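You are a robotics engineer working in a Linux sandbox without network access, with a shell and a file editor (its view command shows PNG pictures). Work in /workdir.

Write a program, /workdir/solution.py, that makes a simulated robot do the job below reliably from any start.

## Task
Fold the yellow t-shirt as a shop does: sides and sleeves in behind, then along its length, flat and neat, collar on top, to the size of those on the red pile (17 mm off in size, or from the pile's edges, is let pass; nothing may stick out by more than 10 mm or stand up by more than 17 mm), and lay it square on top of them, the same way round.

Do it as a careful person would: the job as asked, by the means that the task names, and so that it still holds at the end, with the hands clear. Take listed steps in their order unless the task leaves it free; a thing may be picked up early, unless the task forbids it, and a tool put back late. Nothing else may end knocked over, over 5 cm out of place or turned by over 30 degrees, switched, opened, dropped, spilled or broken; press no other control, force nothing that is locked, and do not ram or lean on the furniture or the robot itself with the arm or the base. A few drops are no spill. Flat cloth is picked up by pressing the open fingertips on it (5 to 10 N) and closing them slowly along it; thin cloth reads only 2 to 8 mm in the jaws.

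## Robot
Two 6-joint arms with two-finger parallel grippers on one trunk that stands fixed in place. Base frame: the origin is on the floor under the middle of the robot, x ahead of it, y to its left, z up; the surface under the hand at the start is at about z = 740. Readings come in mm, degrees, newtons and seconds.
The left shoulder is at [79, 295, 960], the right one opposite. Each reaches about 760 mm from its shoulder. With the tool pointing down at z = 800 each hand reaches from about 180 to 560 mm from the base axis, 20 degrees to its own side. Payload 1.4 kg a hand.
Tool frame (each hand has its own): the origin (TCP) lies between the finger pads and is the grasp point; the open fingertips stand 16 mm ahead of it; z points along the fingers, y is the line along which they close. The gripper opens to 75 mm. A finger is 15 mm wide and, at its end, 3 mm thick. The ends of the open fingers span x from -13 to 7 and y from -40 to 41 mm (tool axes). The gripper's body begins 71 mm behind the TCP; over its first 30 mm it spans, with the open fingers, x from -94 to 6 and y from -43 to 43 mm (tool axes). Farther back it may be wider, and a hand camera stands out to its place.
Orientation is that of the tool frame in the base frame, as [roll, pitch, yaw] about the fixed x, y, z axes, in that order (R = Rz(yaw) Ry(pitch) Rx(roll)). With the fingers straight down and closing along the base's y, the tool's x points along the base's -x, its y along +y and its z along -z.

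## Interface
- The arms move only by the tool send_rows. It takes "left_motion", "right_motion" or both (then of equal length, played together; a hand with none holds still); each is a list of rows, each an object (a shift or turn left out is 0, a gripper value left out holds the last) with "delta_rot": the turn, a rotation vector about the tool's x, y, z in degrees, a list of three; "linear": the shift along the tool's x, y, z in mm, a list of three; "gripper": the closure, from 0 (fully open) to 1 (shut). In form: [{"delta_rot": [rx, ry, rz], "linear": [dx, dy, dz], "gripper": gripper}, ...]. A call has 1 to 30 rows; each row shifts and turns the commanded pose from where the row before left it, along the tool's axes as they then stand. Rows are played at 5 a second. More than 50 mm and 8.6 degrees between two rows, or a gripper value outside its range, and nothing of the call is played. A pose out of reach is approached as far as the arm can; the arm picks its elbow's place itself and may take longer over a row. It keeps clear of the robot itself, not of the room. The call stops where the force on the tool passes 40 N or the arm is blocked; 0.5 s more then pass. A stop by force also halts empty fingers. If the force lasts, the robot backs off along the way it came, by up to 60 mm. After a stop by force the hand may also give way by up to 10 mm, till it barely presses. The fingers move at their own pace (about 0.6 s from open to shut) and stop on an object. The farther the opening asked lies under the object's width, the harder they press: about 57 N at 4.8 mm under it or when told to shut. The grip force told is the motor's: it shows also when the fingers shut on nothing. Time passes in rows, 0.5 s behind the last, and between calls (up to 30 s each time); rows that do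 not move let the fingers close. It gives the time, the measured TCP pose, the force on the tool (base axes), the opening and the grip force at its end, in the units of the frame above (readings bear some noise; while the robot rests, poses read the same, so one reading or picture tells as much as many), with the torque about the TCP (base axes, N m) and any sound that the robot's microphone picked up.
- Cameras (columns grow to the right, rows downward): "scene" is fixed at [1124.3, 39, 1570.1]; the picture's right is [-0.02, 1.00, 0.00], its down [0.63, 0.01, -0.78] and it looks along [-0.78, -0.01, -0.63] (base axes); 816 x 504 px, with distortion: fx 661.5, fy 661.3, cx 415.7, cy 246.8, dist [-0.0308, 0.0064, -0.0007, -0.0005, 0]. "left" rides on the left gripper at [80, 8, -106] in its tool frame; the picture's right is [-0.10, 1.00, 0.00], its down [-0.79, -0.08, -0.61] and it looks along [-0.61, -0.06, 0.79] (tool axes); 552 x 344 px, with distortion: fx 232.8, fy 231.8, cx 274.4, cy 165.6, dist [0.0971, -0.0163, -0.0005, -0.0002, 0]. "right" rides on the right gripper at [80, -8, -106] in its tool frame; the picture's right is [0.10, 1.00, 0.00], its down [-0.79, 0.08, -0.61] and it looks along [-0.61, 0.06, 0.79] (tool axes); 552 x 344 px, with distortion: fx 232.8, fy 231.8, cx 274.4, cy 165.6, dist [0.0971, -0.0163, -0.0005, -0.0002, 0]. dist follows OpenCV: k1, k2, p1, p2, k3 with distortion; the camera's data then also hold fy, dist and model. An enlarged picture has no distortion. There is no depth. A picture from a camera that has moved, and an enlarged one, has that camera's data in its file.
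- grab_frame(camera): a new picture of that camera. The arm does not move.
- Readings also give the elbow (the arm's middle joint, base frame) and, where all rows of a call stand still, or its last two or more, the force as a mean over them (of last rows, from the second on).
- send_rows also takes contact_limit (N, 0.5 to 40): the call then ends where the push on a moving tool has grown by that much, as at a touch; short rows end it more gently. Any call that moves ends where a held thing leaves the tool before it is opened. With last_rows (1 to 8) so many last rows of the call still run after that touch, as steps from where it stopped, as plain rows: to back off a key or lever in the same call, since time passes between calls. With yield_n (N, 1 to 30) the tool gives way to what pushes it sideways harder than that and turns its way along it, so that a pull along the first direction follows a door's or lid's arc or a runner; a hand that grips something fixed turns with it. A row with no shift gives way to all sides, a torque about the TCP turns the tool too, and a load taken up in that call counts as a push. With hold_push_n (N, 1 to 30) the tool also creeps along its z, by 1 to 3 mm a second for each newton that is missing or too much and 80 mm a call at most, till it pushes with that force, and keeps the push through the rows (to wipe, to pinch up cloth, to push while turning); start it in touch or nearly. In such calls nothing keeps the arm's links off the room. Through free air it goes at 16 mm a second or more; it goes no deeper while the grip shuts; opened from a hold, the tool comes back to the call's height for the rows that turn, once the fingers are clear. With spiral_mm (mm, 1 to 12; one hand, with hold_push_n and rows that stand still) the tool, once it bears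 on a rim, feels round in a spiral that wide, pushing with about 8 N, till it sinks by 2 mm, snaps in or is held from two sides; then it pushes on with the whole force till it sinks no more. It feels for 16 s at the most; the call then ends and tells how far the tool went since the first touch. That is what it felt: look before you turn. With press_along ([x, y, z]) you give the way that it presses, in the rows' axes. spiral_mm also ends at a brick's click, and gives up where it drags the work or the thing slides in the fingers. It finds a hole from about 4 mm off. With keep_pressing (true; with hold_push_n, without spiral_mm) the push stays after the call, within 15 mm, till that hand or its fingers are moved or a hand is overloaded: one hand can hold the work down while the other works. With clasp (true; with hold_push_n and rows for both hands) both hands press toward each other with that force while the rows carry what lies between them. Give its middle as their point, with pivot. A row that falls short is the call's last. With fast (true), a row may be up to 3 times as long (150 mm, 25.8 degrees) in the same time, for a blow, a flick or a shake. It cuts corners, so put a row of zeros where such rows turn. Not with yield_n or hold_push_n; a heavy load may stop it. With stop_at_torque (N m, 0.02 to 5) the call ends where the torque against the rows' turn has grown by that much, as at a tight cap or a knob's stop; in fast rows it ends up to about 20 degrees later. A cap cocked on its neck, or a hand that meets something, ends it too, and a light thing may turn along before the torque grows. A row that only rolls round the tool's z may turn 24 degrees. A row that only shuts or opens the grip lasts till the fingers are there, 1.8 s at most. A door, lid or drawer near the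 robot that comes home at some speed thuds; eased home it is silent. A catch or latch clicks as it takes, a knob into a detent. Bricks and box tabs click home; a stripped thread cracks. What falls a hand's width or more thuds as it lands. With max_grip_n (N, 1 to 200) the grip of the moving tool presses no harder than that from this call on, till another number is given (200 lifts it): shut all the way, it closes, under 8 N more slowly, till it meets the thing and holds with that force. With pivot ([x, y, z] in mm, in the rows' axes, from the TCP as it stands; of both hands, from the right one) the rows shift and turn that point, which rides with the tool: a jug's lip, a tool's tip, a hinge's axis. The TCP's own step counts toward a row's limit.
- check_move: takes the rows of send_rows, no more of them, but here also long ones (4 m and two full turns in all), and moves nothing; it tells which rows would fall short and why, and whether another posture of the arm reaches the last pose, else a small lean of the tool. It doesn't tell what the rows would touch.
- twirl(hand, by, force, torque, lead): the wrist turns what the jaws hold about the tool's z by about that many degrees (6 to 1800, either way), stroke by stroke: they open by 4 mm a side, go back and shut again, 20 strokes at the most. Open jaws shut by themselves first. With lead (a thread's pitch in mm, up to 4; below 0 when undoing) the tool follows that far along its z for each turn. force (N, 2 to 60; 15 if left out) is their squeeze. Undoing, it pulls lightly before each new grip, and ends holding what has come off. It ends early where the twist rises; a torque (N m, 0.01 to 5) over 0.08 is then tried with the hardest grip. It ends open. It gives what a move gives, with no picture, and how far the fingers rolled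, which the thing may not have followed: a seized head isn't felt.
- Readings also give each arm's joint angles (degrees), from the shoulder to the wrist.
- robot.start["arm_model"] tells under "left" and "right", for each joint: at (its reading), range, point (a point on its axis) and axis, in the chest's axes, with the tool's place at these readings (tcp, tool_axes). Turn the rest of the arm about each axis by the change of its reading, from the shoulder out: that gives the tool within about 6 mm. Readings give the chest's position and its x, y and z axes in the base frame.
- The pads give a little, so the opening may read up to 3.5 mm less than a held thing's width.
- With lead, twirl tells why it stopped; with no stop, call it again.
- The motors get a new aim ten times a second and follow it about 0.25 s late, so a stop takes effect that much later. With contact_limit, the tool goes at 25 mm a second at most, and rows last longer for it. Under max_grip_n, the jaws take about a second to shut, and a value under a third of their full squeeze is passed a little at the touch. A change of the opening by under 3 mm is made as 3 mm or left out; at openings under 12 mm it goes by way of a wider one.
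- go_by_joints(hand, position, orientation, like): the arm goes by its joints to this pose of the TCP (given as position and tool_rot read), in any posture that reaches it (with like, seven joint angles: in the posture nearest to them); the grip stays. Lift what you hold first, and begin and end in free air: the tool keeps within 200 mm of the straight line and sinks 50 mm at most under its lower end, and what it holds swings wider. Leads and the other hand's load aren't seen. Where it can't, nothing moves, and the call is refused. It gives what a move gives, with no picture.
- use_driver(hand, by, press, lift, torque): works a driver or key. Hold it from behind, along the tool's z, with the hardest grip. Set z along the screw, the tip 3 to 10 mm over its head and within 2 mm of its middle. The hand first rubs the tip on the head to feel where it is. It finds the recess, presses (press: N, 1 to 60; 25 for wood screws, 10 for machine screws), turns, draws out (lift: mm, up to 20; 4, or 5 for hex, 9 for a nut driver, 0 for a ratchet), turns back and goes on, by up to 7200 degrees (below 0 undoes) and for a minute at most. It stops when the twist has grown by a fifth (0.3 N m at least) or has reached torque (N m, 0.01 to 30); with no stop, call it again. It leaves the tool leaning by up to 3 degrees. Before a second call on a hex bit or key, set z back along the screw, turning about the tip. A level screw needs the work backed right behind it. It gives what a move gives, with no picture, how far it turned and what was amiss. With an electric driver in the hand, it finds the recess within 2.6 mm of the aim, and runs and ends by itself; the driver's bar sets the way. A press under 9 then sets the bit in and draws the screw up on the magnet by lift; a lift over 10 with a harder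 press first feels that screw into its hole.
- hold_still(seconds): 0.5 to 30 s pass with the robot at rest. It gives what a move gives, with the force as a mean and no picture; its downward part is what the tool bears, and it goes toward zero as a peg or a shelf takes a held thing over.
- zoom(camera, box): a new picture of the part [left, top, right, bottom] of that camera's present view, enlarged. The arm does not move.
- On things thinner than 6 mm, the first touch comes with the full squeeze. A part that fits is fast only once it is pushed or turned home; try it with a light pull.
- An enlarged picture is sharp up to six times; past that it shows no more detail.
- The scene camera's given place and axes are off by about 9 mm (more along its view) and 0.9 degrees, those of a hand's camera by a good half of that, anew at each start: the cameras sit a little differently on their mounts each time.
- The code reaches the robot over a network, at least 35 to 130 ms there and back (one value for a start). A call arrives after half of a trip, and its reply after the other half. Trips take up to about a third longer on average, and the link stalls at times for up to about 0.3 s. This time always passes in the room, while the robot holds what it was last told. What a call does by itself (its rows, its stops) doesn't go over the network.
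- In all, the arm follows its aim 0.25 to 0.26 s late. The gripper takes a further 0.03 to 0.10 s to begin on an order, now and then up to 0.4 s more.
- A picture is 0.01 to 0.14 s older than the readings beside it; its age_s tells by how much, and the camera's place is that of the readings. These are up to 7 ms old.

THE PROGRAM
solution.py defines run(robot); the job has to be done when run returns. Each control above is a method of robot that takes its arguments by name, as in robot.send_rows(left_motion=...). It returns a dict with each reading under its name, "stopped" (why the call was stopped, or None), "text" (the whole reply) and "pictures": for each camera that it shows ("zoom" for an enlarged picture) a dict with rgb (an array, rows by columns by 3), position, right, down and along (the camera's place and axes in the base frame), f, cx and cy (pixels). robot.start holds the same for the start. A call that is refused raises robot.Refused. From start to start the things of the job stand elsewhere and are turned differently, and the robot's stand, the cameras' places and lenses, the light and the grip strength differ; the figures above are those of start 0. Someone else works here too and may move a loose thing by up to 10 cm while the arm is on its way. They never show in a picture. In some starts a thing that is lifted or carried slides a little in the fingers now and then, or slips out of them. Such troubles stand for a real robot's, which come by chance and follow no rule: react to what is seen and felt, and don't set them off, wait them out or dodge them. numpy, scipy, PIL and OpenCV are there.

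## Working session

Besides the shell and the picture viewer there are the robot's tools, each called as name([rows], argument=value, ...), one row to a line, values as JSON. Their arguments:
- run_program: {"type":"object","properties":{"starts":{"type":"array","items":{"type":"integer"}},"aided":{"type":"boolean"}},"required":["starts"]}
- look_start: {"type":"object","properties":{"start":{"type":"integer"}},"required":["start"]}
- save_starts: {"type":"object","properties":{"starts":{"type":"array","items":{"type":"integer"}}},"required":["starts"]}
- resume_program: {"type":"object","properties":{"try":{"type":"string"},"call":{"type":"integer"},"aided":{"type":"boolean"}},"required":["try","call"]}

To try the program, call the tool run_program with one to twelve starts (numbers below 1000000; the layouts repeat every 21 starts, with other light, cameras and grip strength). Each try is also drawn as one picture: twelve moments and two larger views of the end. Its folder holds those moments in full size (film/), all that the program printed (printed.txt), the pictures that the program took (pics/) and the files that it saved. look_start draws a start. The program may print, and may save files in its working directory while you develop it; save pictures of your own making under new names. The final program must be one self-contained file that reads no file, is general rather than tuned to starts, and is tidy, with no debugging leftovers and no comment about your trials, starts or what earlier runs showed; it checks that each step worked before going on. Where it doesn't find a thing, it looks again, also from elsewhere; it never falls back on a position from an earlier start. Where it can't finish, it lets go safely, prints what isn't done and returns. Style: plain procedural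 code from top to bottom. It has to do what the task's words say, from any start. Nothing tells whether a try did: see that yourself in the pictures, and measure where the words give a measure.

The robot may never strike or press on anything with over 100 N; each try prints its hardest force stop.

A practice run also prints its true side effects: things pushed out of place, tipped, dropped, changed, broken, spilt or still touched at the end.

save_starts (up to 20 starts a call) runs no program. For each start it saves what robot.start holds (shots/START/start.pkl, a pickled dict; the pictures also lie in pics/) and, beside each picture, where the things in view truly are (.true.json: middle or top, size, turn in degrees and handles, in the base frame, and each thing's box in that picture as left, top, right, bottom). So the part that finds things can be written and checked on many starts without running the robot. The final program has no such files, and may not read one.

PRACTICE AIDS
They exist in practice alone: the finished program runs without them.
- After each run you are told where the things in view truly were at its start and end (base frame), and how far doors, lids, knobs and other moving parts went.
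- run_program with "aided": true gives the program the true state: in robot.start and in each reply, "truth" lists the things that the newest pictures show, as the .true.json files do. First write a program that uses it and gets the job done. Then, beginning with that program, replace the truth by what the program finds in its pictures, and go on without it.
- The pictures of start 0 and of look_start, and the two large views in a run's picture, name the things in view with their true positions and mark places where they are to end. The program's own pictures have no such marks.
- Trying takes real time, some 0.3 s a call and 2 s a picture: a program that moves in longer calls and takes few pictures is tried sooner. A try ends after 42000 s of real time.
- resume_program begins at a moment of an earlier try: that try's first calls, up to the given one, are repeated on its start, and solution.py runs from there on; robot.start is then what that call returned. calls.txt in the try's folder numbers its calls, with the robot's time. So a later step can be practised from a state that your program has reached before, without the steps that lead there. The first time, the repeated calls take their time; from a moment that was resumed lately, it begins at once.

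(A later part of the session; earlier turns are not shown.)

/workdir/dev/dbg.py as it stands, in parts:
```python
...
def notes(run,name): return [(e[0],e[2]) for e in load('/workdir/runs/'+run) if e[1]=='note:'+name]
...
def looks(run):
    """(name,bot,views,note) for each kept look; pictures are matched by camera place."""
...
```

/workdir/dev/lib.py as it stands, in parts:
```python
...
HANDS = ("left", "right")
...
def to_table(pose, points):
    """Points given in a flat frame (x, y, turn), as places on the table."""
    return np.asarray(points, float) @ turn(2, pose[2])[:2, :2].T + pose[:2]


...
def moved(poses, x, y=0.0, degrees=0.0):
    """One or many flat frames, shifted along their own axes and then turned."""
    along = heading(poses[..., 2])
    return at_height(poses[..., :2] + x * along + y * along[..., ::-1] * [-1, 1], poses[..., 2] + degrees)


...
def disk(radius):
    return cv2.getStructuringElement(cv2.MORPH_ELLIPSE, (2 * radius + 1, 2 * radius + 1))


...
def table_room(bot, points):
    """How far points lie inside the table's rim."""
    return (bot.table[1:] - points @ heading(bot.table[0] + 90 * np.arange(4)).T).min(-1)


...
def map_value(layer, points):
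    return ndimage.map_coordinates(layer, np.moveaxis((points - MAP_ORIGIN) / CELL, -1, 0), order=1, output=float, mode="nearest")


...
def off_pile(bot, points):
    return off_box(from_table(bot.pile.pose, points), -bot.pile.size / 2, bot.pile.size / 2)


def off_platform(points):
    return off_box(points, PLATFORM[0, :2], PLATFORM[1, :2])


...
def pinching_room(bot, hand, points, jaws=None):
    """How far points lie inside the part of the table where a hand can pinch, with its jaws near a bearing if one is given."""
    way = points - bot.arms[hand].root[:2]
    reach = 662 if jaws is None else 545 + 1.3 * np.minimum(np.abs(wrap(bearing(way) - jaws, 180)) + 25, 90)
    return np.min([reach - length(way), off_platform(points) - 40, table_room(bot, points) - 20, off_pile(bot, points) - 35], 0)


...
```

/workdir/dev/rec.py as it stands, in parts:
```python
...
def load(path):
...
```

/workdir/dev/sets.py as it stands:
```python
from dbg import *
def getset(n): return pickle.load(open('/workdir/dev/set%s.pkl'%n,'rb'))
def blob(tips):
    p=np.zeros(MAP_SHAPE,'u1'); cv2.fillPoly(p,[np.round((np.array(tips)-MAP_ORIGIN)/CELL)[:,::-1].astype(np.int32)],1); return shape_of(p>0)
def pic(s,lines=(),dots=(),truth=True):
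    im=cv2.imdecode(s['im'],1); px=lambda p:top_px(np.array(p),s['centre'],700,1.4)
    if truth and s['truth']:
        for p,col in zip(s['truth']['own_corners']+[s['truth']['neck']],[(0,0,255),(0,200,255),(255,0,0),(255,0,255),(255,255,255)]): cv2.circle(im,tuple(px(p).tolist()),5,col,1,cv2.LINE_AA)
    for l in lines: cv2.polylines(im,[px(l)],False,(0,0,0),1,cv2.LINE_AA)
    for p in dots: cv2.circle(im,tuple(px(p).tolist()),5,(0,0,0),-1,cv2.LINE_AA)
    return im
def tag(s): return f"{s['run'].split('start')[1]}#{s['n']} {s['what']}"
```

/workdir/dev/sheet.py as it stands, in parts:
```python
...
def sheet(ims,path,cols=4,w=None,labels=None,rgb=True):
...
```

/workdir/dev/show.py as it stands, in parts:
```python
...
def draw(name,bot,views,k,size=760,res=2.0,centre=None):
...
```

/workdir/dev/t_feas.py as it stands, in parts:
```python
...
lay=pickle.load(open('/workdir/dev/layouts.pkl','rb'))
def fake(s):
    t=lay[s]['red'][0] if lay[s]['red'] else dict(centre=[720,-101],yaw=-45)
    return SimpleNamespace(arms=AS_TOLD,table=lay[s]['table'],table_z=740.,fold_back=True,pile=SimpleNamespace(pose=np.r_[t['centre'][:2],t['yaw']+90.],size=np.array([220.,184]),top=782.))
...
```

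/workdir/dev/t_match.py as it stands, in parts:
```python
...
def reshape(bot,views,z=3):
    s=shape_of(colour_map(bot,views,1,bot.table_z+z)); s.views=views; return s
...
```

```bash
cd /workdir/dev; ./py show.py 010,011,012,013,014,015 cols=10 size=600 res=3.2 2>&1 | tail -3; cd ../runs; grep -a -H -E "^LOOK (length|placed|sleeve)" 01[0-5]_*/printed.txt | sed -E 's/own_corners.*//' | cut -c1-230
```

```text
010_start1/printed.txt:LOOK sleeve anchor 36 area 108672 {'name': 'yellow t-shirt', 'centre': [476.0, 85.0, 747.0], 'corners': [[574.0, -142.0, 744.0], [705.0, 144.0, 750.0], [421.0, 295.0, 743.0], [277.0, -74.0, 746.0]], 'top_z':
010_start1/printed.txt:LOOK sleeve anchor 36 area 75952 {'name': 'yellow t-shirt', 'centre': [447.0, 89.0, 750.0], 'corners': [[291.0, -89.0, 746.0], [575.0, -102.0, 742.0], [536.0, 285.0, 742.0], [407.0, 272.0, 753.0]], 'top_z': 
010_start1/printed.txt:LOOK length False area 36964 {'name': 'yellow t-shirt', 'centre': [458.0, 151.0, 758.0], 'corners': [[562.0, 91.0, 750.0], [551.0, 266.0, 743.0], [429.0, 293.0, 742.0], [344.0, 108.0, 761.0]], 'top_z': 792.0
010_start1/printed.txt:LOOK placed area 36844 {'name': 'yellow t-shirt', 'centre': [525.0, -384.0, 801.0], 'corners': [[599.0, -493.0, 765.0], [639.0, -321.0, 768.0], [429.0, -310.0, 794.0], [416.0, -400.0, 800.0]], 'top_z': 836.0
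010_start12/printed.txt:LOOK sleeve anchor 36 area 78220 {'name': 'yellow t-shirt', 'centre': [536.0, 21.0, 748.0], 'corners': [[596.0, -181.0, 746.0], [653.0, 234.0, 753.0], [466.0, 259.0, 752.0], [448.0, -175.0, 742.0]], 'top_z'
010_start12/printed.txt:LOOK length False area 39764 {'name': 'yellow t-shirt', 'centre': [530.0, -54.0, 756.0], 'corners': [[597.0, -177.0, 747.0], [631.0, 26.0, 764.0], [463.0, 42.0, 763.0], [449.0, -171.0, 742.0]], 'top_z': 814
010_start12/printed.txt:LOOK placed area 36064 {'name': 'yellow t-shirt', 'centre': [483.0, -395.0, 803.0], 'corners': [[423.0, -488.0, 788.0], [597.0, -425.0, 820.0], [561.0, -293.0, 786.0], [380.0, -367.0, 798.0]], 'top_z': 839.
010_start5/printed.txt:LOOK sleeve anchor 26 area 72732 {'name': 'yellow t-shirt', 'centre': [452.0, -107.0, 749.0], 'corners': [[424.0, -303.0, 749.0], [577.0, -287.0, 742.0], [507.0, 100.0, 743.0], [293.0, 81.0, 742.0]], 'top_z'
010_start5/printed.txt:LOOK length True area 33792 {'name': 'yellow t-shirt', 'centre': [425.0, 3.0, 760.0], 'corners': [[349.0, -87.0, 760.0], [517.0, -48.0, 756.0], [507.0, 105.0, 745.0], [294.0, 81.0, 742.0]], 'top_z': 811.0, '
010_start5/printed.txt:LOOK placed area 36848 {'name': 'yellow t-shirt', 'centre': [551.0, -493.0, 799.0], 'corners': [[593.0, -591.0, 804.0], [661.0, -478.0, 778.0], [597.0, -348.0, 745.0], [445.0, -534.0, 809.0]], 'top_z': 848.0
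010_start7/printed.txt:LOOK sleeve plain 36 area 73316 {'name': 'yellow t-shirt', 'centre': [461.0, 69.0, 750.0], 'corners': [[530.0, -146.0, 742.0], [600.0, 216.0, 746.0], [453.0, 279.0, 744.0], [307.0, -109.0, 755.0]], 'top_z': 
010_start7/printed.txt:LOOK length False area 36172 {'name': 'yellow t-shirt', 'centre': [482.0, 134.0, 757.0], 'corners': [[521.0, 33.0, 760.0], [600.0, 213.0, 745.0], [456.0, 275.0, 744.0], [370.0, 79.0, 758.0]], 'top_z': 815.0,
010_start7/printed.txt:LOOK placed area 36220 {'name': 'yellow t-shirt', 'centre': [487.0, -358.0, 802.0], 'corners': [[381.0, -432.0, 813.0], [597.0, -399.0, 792.0], [586.0, -255.0, 764.0], [376.0, -326.0, 801.0]], 'top_z': 839.0
012_start12/printed.txt:LOOK length area 45092 {'name': 'yellow t-shirt', 'centre': [591.0, 62.0, 753.0], 'corners': [[588.0, -77.0, 755.0], [742.0, 74.0, 747.0], [582.0, 215.0, 751.0], [463.0, 45.0, 760.0]], 'top_z': 779.0, '
013_start12/printed.txt:LOOK length area 75552 {'name': 'yellow t-shirt', 'centre': [440.0, -24.0, 748.0], 'corners': [[365.0, -213.0, 750.0], [662.0, 67.0, 753.0], [542.0, 194.0, 751.0], [247.0, -73.0, 741.0]], 'top_z': 776.0, '
015_start12/printed.txt:LOOK length area 32316 {'name': 'yellow t-shirt', 'centre': [583.0, 123.0, 760.0], 'corners': [[553.0, -8.0, 760.0], [686.0, 79.0, 780.0], [589.0, 224.0, 783.0], [465.0, 153.0, 742.0]], 'top_z': 805.0, '
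```

```bash
cd /workdir/dev; cat peeks.py; ./py show.py 012,016 12 cols=3 size=500 res=0.9 k=0:1 2>&1 | tail -3; ./py - <<'E'
from show import *
ims=[];lab=[]
for r,ks in (('012_start12',None),('016_start6',(101,143,166,178)),('016_start10',(163,207,236,259))):
    for name,bot,views,k in looks(r):
        if ks is None or k['n'] in ks:
            ims.append(draw(name,bot,views,k,560,1.15)); lab.append(f"{r} #{k['n']} {name}")
sheet(ims,'/workdir/view/a.png',4,labels=lab)
E
```

```text
"""peeks.py cols width run... : all peek pictures"""
from dbg import *
ims=[];lab=[]
for spec in sys.argv[3:]:
    r,*pick=spec.split(':',1); L=load('/workdir/runs/'+(r if 'start' in r else r.replace('_','_start',1))); got=[]
    for e,f in zip(L,L[1:]):
        if f[1]=='note:peek' and 'zoom' in e[3].get('pictures',{}): got.append((dec(e[3]['pictures']['zoom'])['rgb'],f"{r} {f[2]['tag']}"))
    if pick: got=[g for g in got if any(p in g[1] for p in pick[0].split(','))]
    ims+=[g[0] for g in got]; lab+=[g[1] for g in got]
sheet(ims,'/workdir/view/b.png',int(sys.argv[1]),int(sys.argv[2]),labels=lab)
```

View /workdir/view/a.png

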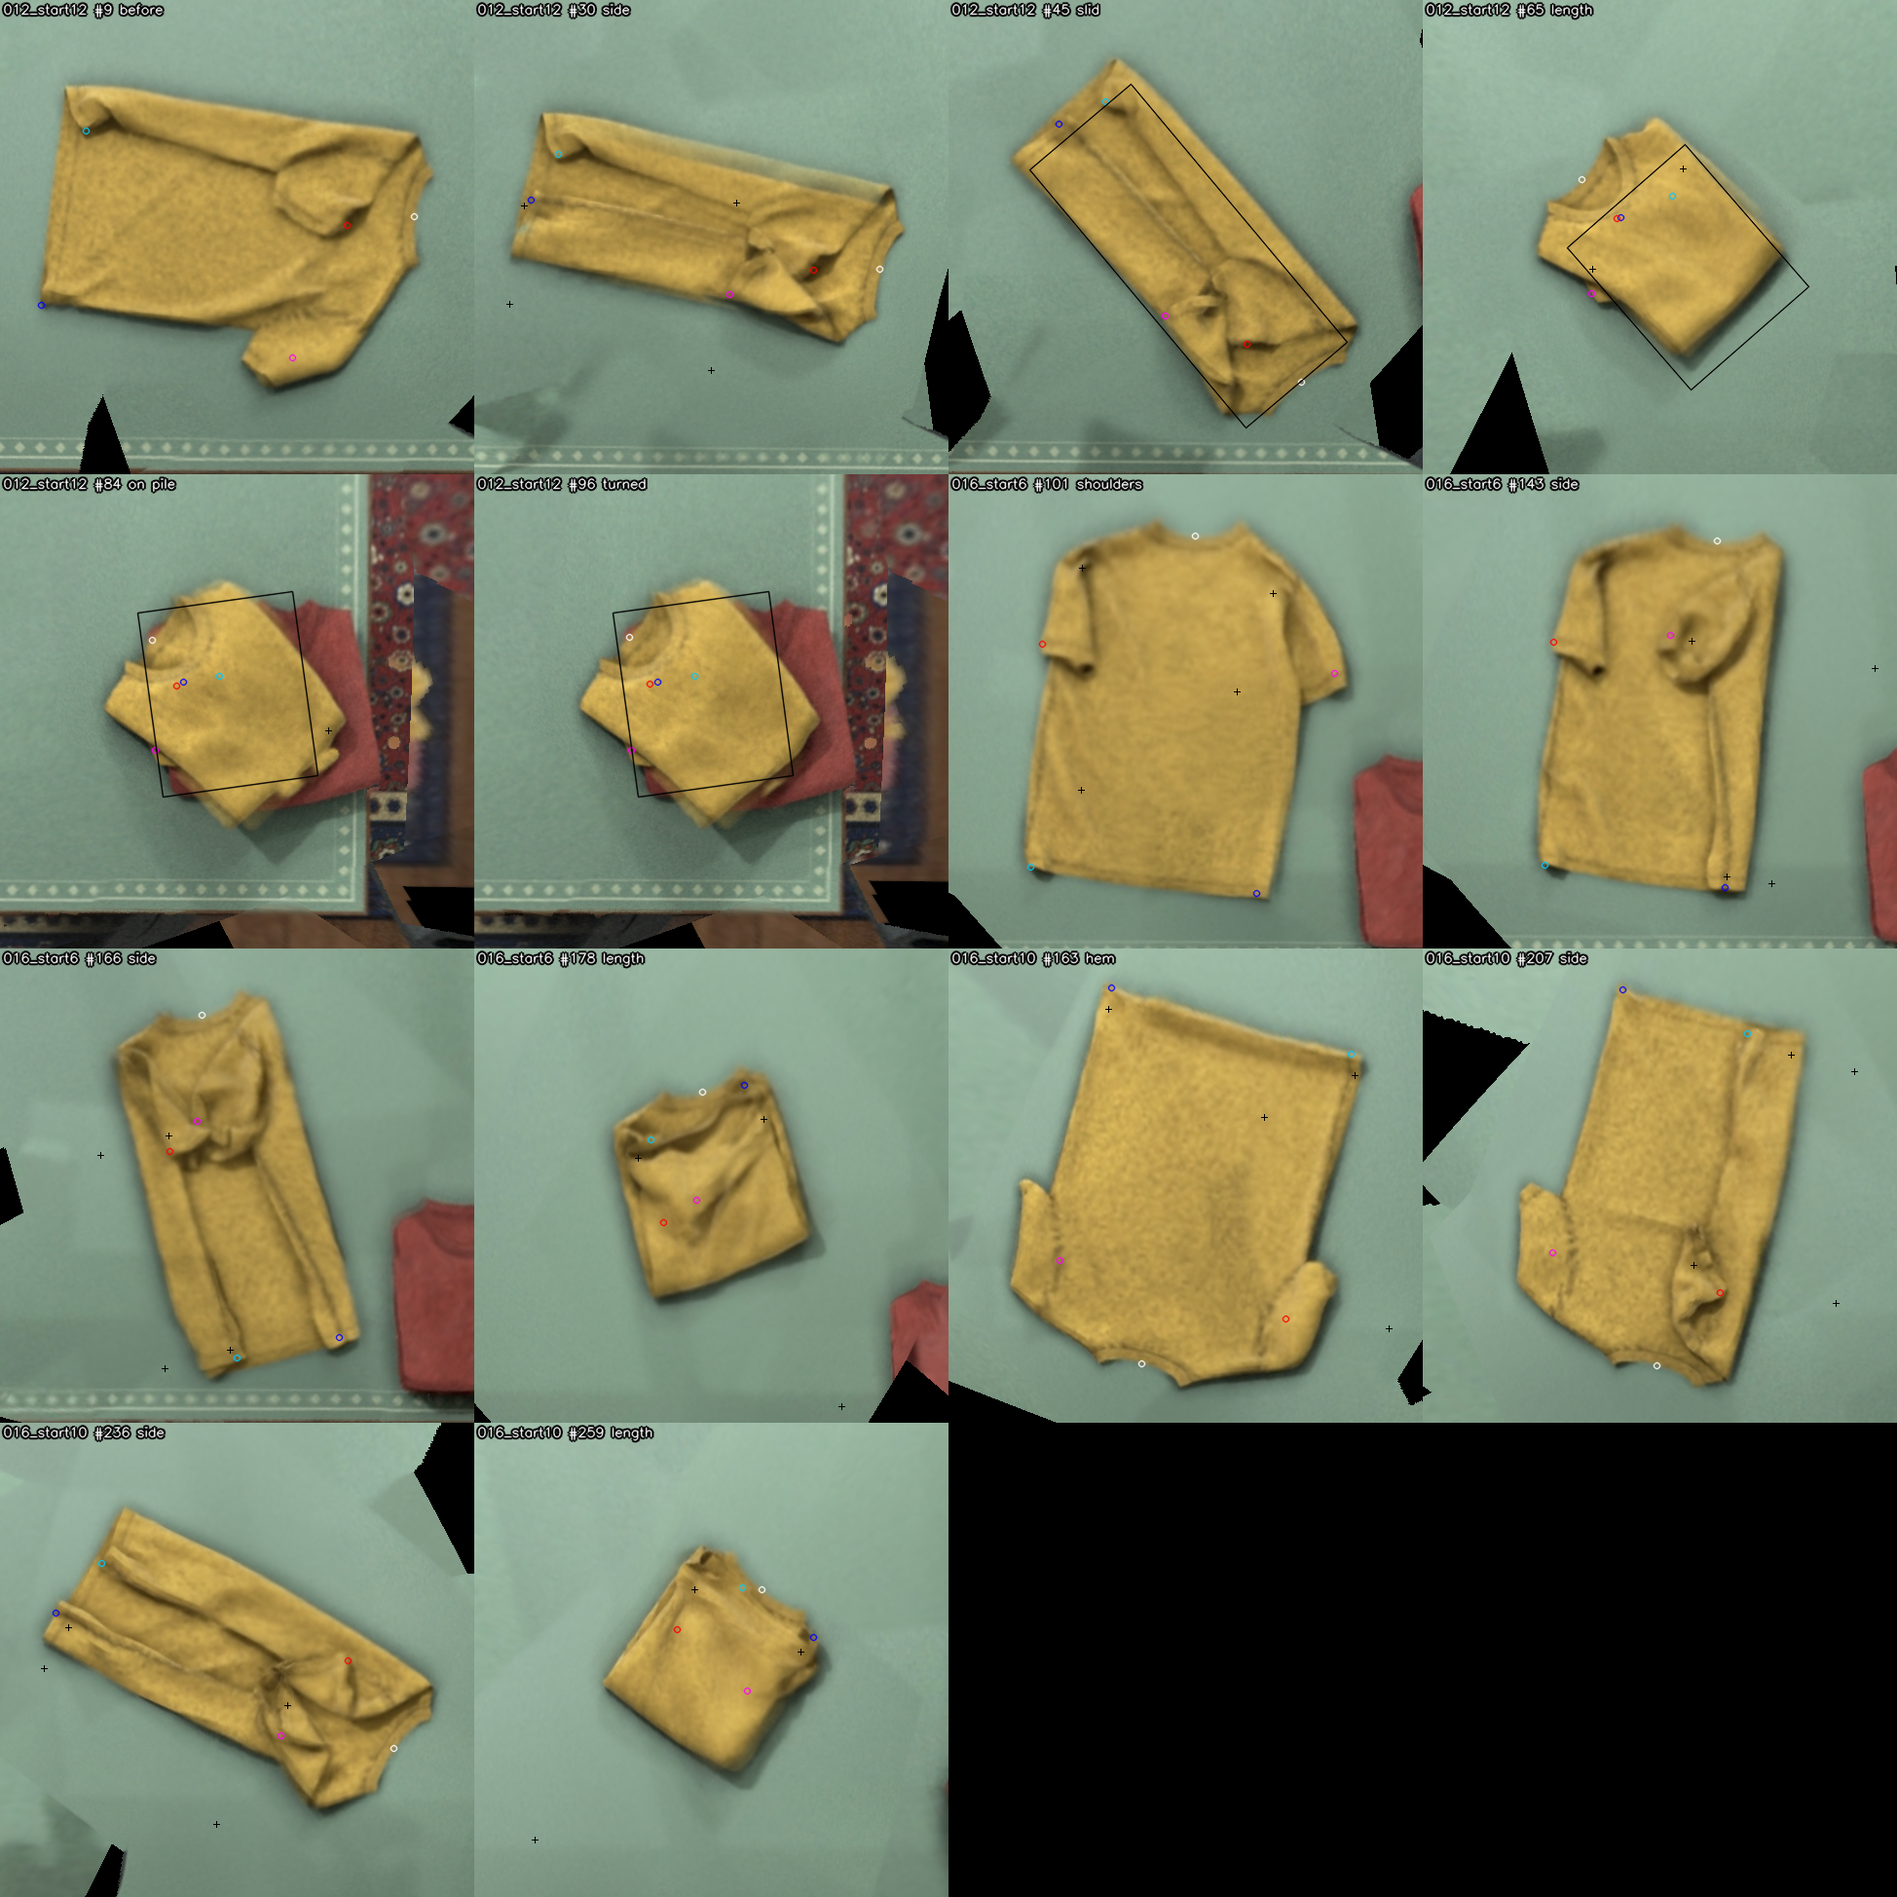

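```bash
cd /workdir/dev; cat > t_layouts.py <<'E'
from t_feas import *
def canvas(bot,res=4):
    g=np.moveaxis(np.mgrid[1000:-200:-res,900:-900:-res],0,-1).astype(float)
    im=np.full(g.shape[:2]+(3,),60,'u1'); im[table_room(bot,g)>0]=(150,190,160)
    for h,c in zip(HANDS,((0,0,40),(30,0,0))):
        im[pinching_room(bot,h,g)>0]+=np.array(c,'u1')
    im[off_pile(bot,g)<0]=(200,60,60); im[off_platform(g)<0]//=2
    px=lambda p:np.round(((np.array([1000,900])-np.asarray(p)[...,:2])/res)[...,::-1]).astype(np.int32)
    cv2.arrowedLine(im,tuple(px(bot.pile.pose).tolist()),tuple(px(moved(bot.pile.pose,100)).tolist()),(255,255,255),1,tipLength=0.3)
    for h in HANDS: cv2.circle(im,tuple(px(bot.arms[h].root).tolist()),int(577/res),(90,90,90),1)
    return im,px
if __name__=='__main__':
    ims=[]
    for s in range(21):
        bot=fake(s); im,px=canvas(bot); cv2.circle(im,tuple(px(np.array(lay[s]['yellow'])).tolist()),25,(240,210,60),-1); ims.append(im)
    sheet(ims,'/workdir/view/a.png',5,390,labels=[str(s) for s in range(21)])
E
./py t_layouts.py
```

```text
(no output)
```

View /workdir/view/a.png

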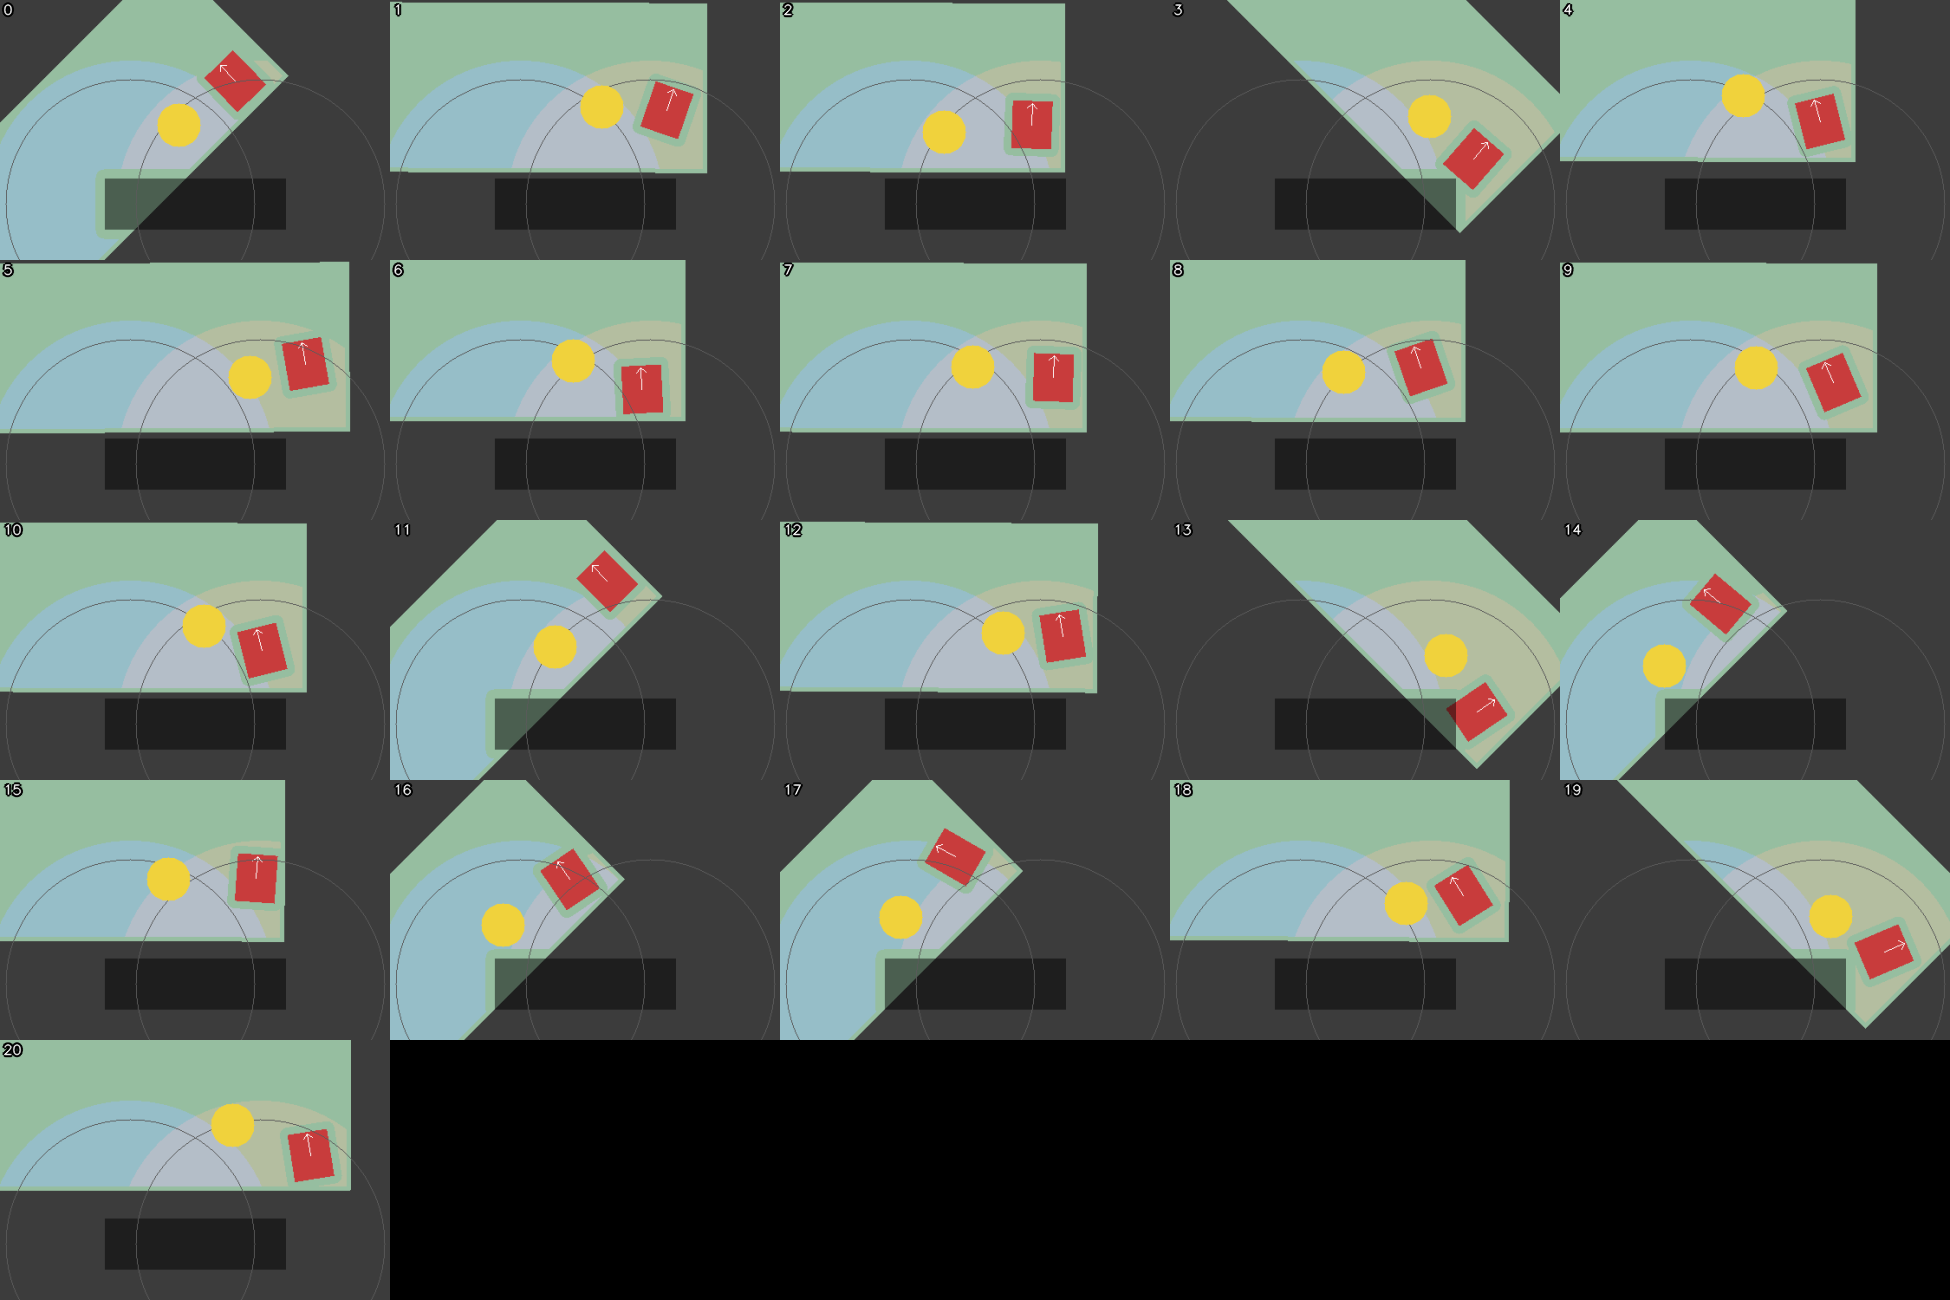

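```bash
cd /workdir/dev; cat sheet.py; cat > t_col.py <<'E'
from dbg import *
import glob
C=[]
for r in sorted(glob.glob('/workdir/runs/0*')):
    if r.split('/')[-1][:3]<'016': continue
    for n,k in notes(os.path.basename(r),'collar'): C.append(dict(k,run=os.path.basename(r),n=n))
pickle.dump(C,open('collars.pkl','wb')); print(len(C))
C.sort(key=lambda c:c['face'])
ims=[cv2.cvtColor(np.clip((c['picture'].astype('f4')/np.median(c['picture'][70:])-0.55)*340,0,255).astype('u1'),cv2.COLOR_GRAY2RGB) for c in C]
sheet(ims,'/workdir/view/a.png',9,216,labels=[f"{c['run'][9:]}#{c['n']} {'UP' if c['face'] else 'dn'} {c['after'][:5]}" for c in C])
E
./py t_col.py
```

```text
import cv2, numpy as np
def sheet(ims,path,cols=4,w=None,labels=None,rgb=True):
    w=w or ims[0].shape[1]; h=int(round(ims[0].shape[0]*w/ims[0].shape[1]))
    out=[]
    for i,im in enumerate(ims):
        if im.dtype==bool: im=im.astype(np.uint8)*255
        if im.ndim==2: im=cv2.cvtColor(im,cv2.COLOR_GRAY2RGB)
        im=cv2.resize(np.ascontiguousarray(im),(w,h),interpolation=cv2.INTER_AREA)
        if labels is not None:
            cv2.putText(im,str(labels[i]),(3,14),0,0.45,(0,0,0),3,cv2.LINE_AA); cv2.putText(im,str(labels[i]),(3,14),0,0.45,(255,255,255),1,cv2.LINE_AA)
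        out.append(im)
    cols=min(cols,len(out))
    while len(out)%cols: out.append(np.zeros_like(out[0]))
    im=np.vstack([np.hstack(out[i:i+cols]) for i in range(0,len(out),cols)])
    cv2.imwrite(path,im[...,::-1] if rgb else im)
55
```

View /workdir/view/a.png

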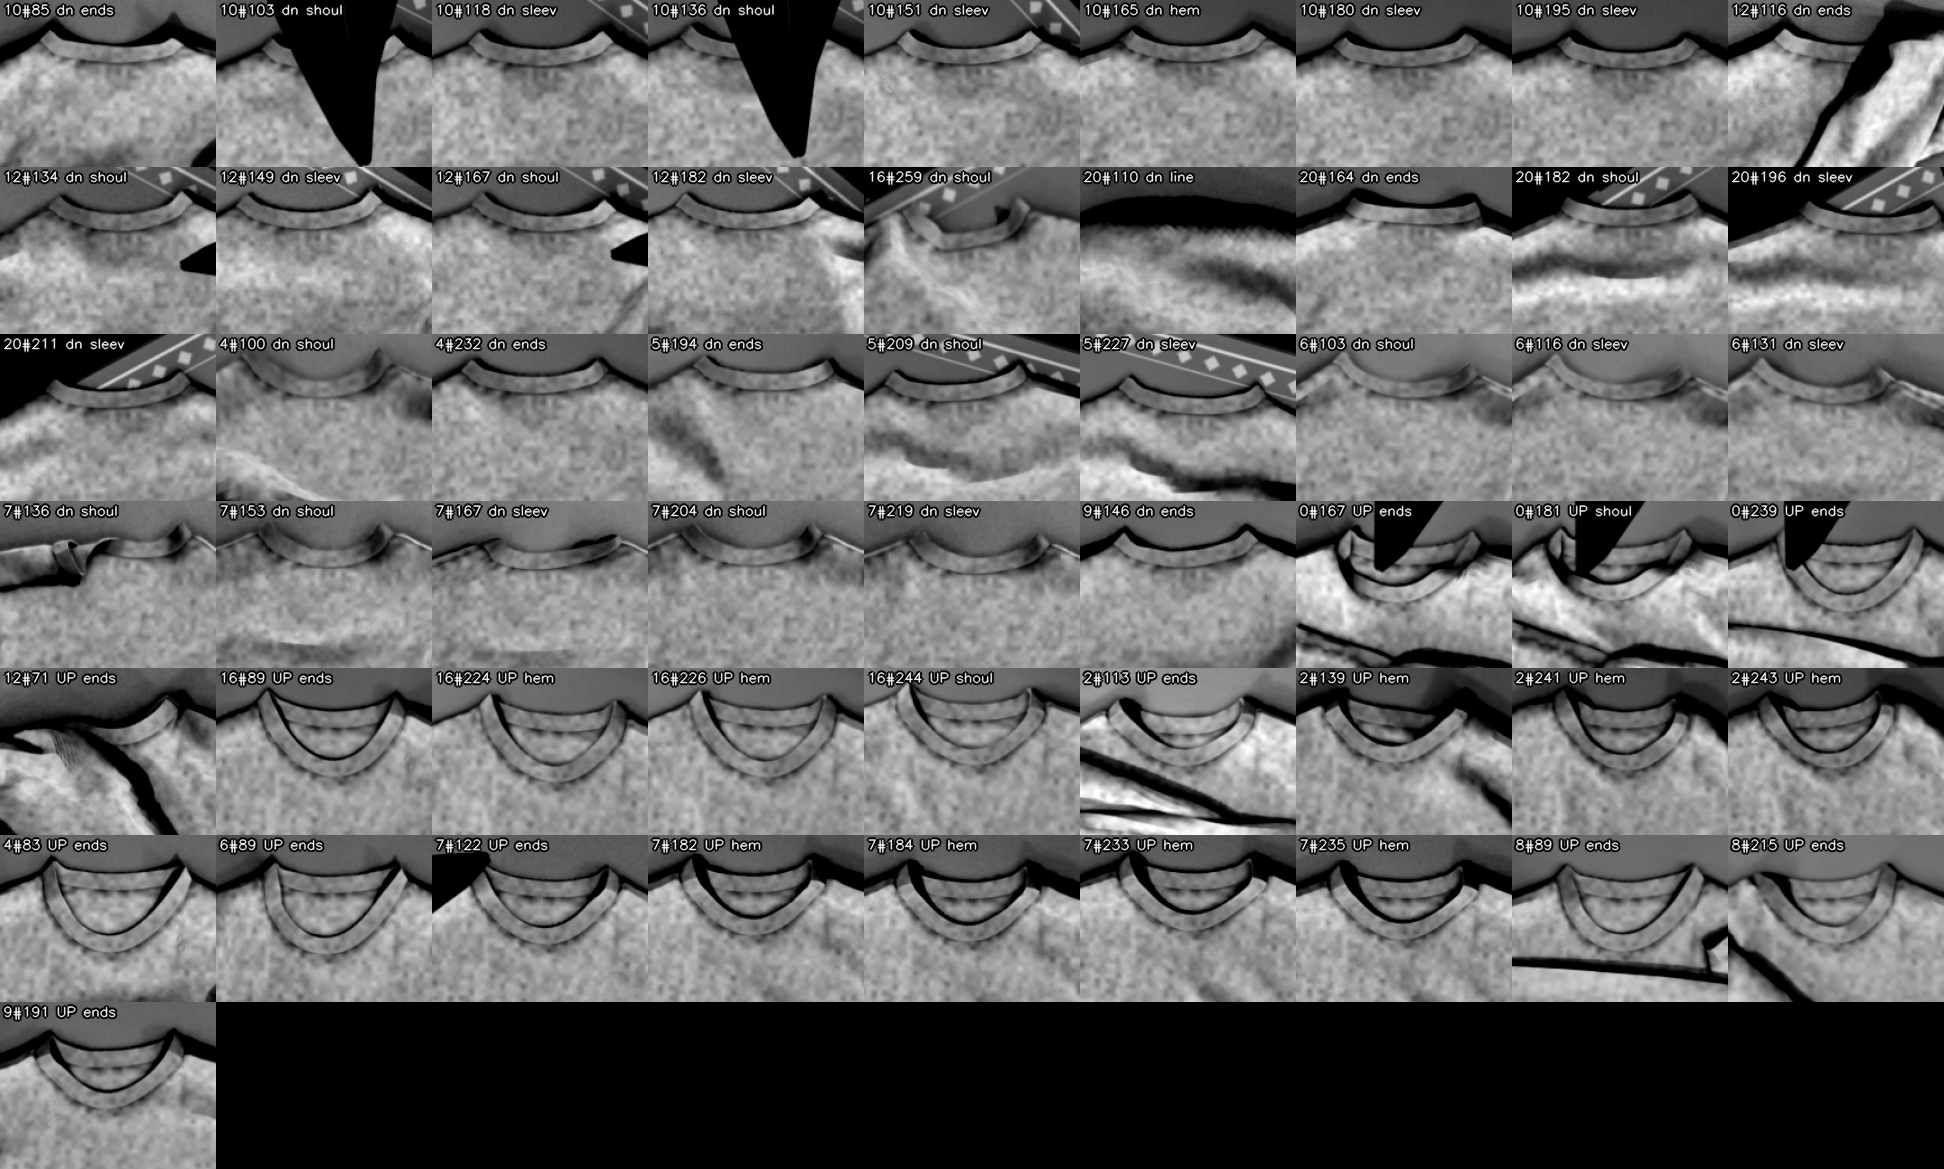

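```bash
cd /workdir/dev; cat > t_face2.py <<'E'
from dbg import *
C=pickle.load(open('collars.pkl','rb'))
def neckline_strength(picture):
    level = np.log(cv2.GaussianBlur(picture, (0, 0), 0.8) + 4)
    seams = np.minimum(cv2.morphologyEx(level, cv2.MORPH_BLACKHAT, disk(4)), 0.15)
    y = np.linspace(-30, 30, 31)
    depth, bend, middle, slope = (x.reshape(-1, 1) for x in np.meshgrid(np.arange(42, 84.0), np.arange(0.008, 0.02, 0.002), np.arange(-12, 13, 3.0), [0]))
    edges = [ndimage.map_coordinates(seams, [25 + depth - inner - bend * more * y ** 2 + slope * y, 90 + middle + y + 0 * depth], order=1) for inner, more in ((0, 1), (13, 1.25))]
    s=np.minimum(*(e.mean(1) for e in edges)) ; s2=sum(e.mean(1) for e in edges)/2
    i=s.argmax(); return s.max(),s2.max(),depth[i,0]
for c in sorted(C,key=lambda c:c['face']): print(c['run'],c['n'],c['face'],'%.3f %.3f %d'%neckline_strength(c['picture'].astype('f4')))
E
./py t_face2.py
```

```text
016_start10 85 False 0.033 0.052 42
016_start10 103 False 0.027 0.028 42
016_start10 118 False 0.037 0.057 42
016_start10 136 False 0.021 0.030 42
016_start10 151 False 0.034 0.054 42
016_start10 165 False 0.027 0.046 42
016_start10 180 False 0.037 0.049 42
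016_start10 195 False 0.040 0.049 42
016_start12 116 False 0.054 0.059 43
016_start12 134 False 0.032 0.055 51
016_start12 149 False 0.028 0.053 46
016_start12 167 False 0.036 0.049 42
016_start12 182 False 0.025 0.049 42
016_start16 259 False 0.061 0.066 43
016_start20 110 False 0.014 0.024 61
016_start20 164 False 0.023 0.032 48
016_start20 182 False 0.022 0.035 42
016_start20 196 False 0.025 0.048 42
016_start20 211 False 0.049 0.051 42
016_start4 100 False 0.024 0.046 42
016_start4 232 False 0.026 0.039 48
016_start5 194 False 0.020 0.031 45
016_start5 209 False 0.036 0.057 43
016_start5 227 False 0.081 0.084 43
016_start6 103 False 0.026 0.051 42
016_start6 116 False 0.029 0.051 42
016_start6 131 False 0.029 0.052 42
016_start7 136 False 0.039 0.041 44
016_start7 153 False 0.025 0.050 43
016_start7 167 False 0.031 0.050 44
016_start7 204 False 0.029 0.049 42
016_start7 219 False 0.034 0.053 42
016_start9 146 False 0.036 0.053 42
016_start0 167 True 0.077 0.101 60
016_start0 181 True 0.086 0.094 58
016_start0 239 True 0.069 0.085 66
016_start12 71 True 0.054 0.067 42
016_start16 89 True 0.079 0.090 65
016_start16 224 True 0.071 0.073 69
016_start16 226 True 0.075 0.079 65
016_start16 244 True 0.082 0.091 55
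016_start2 113 True 0.074 0.084 57
016_start2 139 True 0.072 0.078 54
016_start2 241 True 0.095 0.103 60
016_start2 243 True 0.101 0.108 59
016_start4 83 True 0.075 0.080 72
016_start6 89 True 0.075 0.079 74
016_start7 122 True 0.081 0.088 65
016_start7 182 True 0.084 0.097 58
016_start7 184 True 0.093 0.098 64
016_start7 233 True 0.102 0.106 55
016_start7 235 True 0.098 0.109 62
016_start8 89 True 0.071 0.085 71
016_start8 215 True 0.077 0.078 65
016_start9 191 True 0.094 0.106 64
```

```bash
cd /workdir/dev; cat > t_face2.py <<'E'
from sets import *
C=pickle.load(open('collars.pkl','rb')); S=getset('016')
GRID=np.moveaxis(np.mgrid[25:-115:-1, -90:91], 0, -1)
def neckline_strength(picture,inside):
    level = np.log(cv2.GaussianBlur(picture, (0, 0), 0.8) + 4)
    seams = np.minimum(cv2.morphologyEx(level, cv2.MORPH_BLACKHAT, disk(4)), 0.15)*(inside>19)
    y = np.linspace(-30, 30, 31)
    depth, bend, middle = (x.reshape(-1, 1) for x in np.meshgrid(np.arange(45, 90.0), np.arange(0.008, 0.02, 0.002), np.arange(-15, 16, 3.0)))
    edges = [ndimage.map_coordinates(seams, [25 + depth - inner - bend * more * y ** 2, 90 + middle + y + 0 * depth], order=1) for inner, more in ((0, 1), (13, 1.25))]
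    s=np.minimum(*(e.mean(1) for e in edges)) ; s2=sum(e.mean(1) for e in edges)/2
    i=s.argmax(); return s.max(),s2.max(),depth[i,0]
for c in sorted(C,key=lambda c:c['face']):
    s=[s for s in S if s['run']==c['run'] and s['n']<=c['n']][-1]; sh=blob(s['outline'])
    print(c['run'][9:],c['n'],c['face'],'%.3f %.3f %d'%neckline_strength(c['picture'].astype('f4'),-map_value(sh.distance,to_table(c['pose'],GRID))),end=' | ')
E
./py t_face2.py
```

```text
10 85 False 0.017 0.020 73 | 10 103 False 0.018 0.023 82 | 10 118 False 0.022 0.022 50 | 10 136 False 0.025 0.029 89 | 10 151 False 0.020 0.021 52 | 10 165 False 0.021 0.023 84 | 10 180 False 0.019 0.021 89 | 10 195 False 0.017 0.020 89 | 12 116 False 0.038 0.052 71 | 12 134 False 0.020 0.021 54 | 12 149 False 0.018 0.020 51 | 12 167 False 0.021 0.023 82 | 12 182 False 0.019 0.022 73 | 16 259 False 0.017 0.019 75 | 20 110 False 0.016 0.019 89 | 20 164 False 0.022 0.022 60 | 20 182 False 0.018 0.023 60 | 20 196 False 0.017 0.022 71 | 20 211 False 0.021 0.021 83 | 4 100 False 0.017 0.021 75 | 4 232 False 0.022 0.023 59 | 5 194 False 0.016 0.017 89 | 5 209 False 0.018 0.020 62 | 5 227 False 0.015 0.015 67 | 6 103 False 0.017 0.020 86 | 6 116 False 0.018 0.021 87 | 6 131 False 0.016 0.020 81 | 7 136 False 0.027 0.032 53 | 7 153 False 0.020 0.021 62 | 7 167 False 0.017 0.022 60 | 7 204 False 0.018 0.023 76 | 7 219 False 0.019 0.024 62 | 9 146 False 0.016 0.019 88 | 0 167 True 0.078 0.100 59 | 0 181 True 0.086 0.091 58 | 0 239 True 0.045 0.049 65 | 12 71 True 0.040 0.048 54 | 16 89 True 0.079 0.090 65 | 16 224 True 0.073 0.079 69 | 16 226 True 0.075 0.079 65 | 16 244 True 0.082 0.090 55 | 2 113 True 0.070 0.075 56 | 2 139 True 0.072 0.077 54 | 2 241 True 0.095 0.103 60 | 2 243 True 0.101 0.108 59 | 4 83 True 0.075 0.080 72 | 6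 89 True 0.075 0.079 74 | 7 122 True 0.081 0.088 65 | 7 182 True 0.084 0.091 58 | 7 184 True 0.093 0.093 64 | 7 233 True 0.102 0.106 55 | 7 235 True 0.098 0.109 62 | 8 89 True 0.094 0.096 87 | 8 215 True 0.077 0.078 65 | 9 191 True 0.094 0.106 64 | 
```

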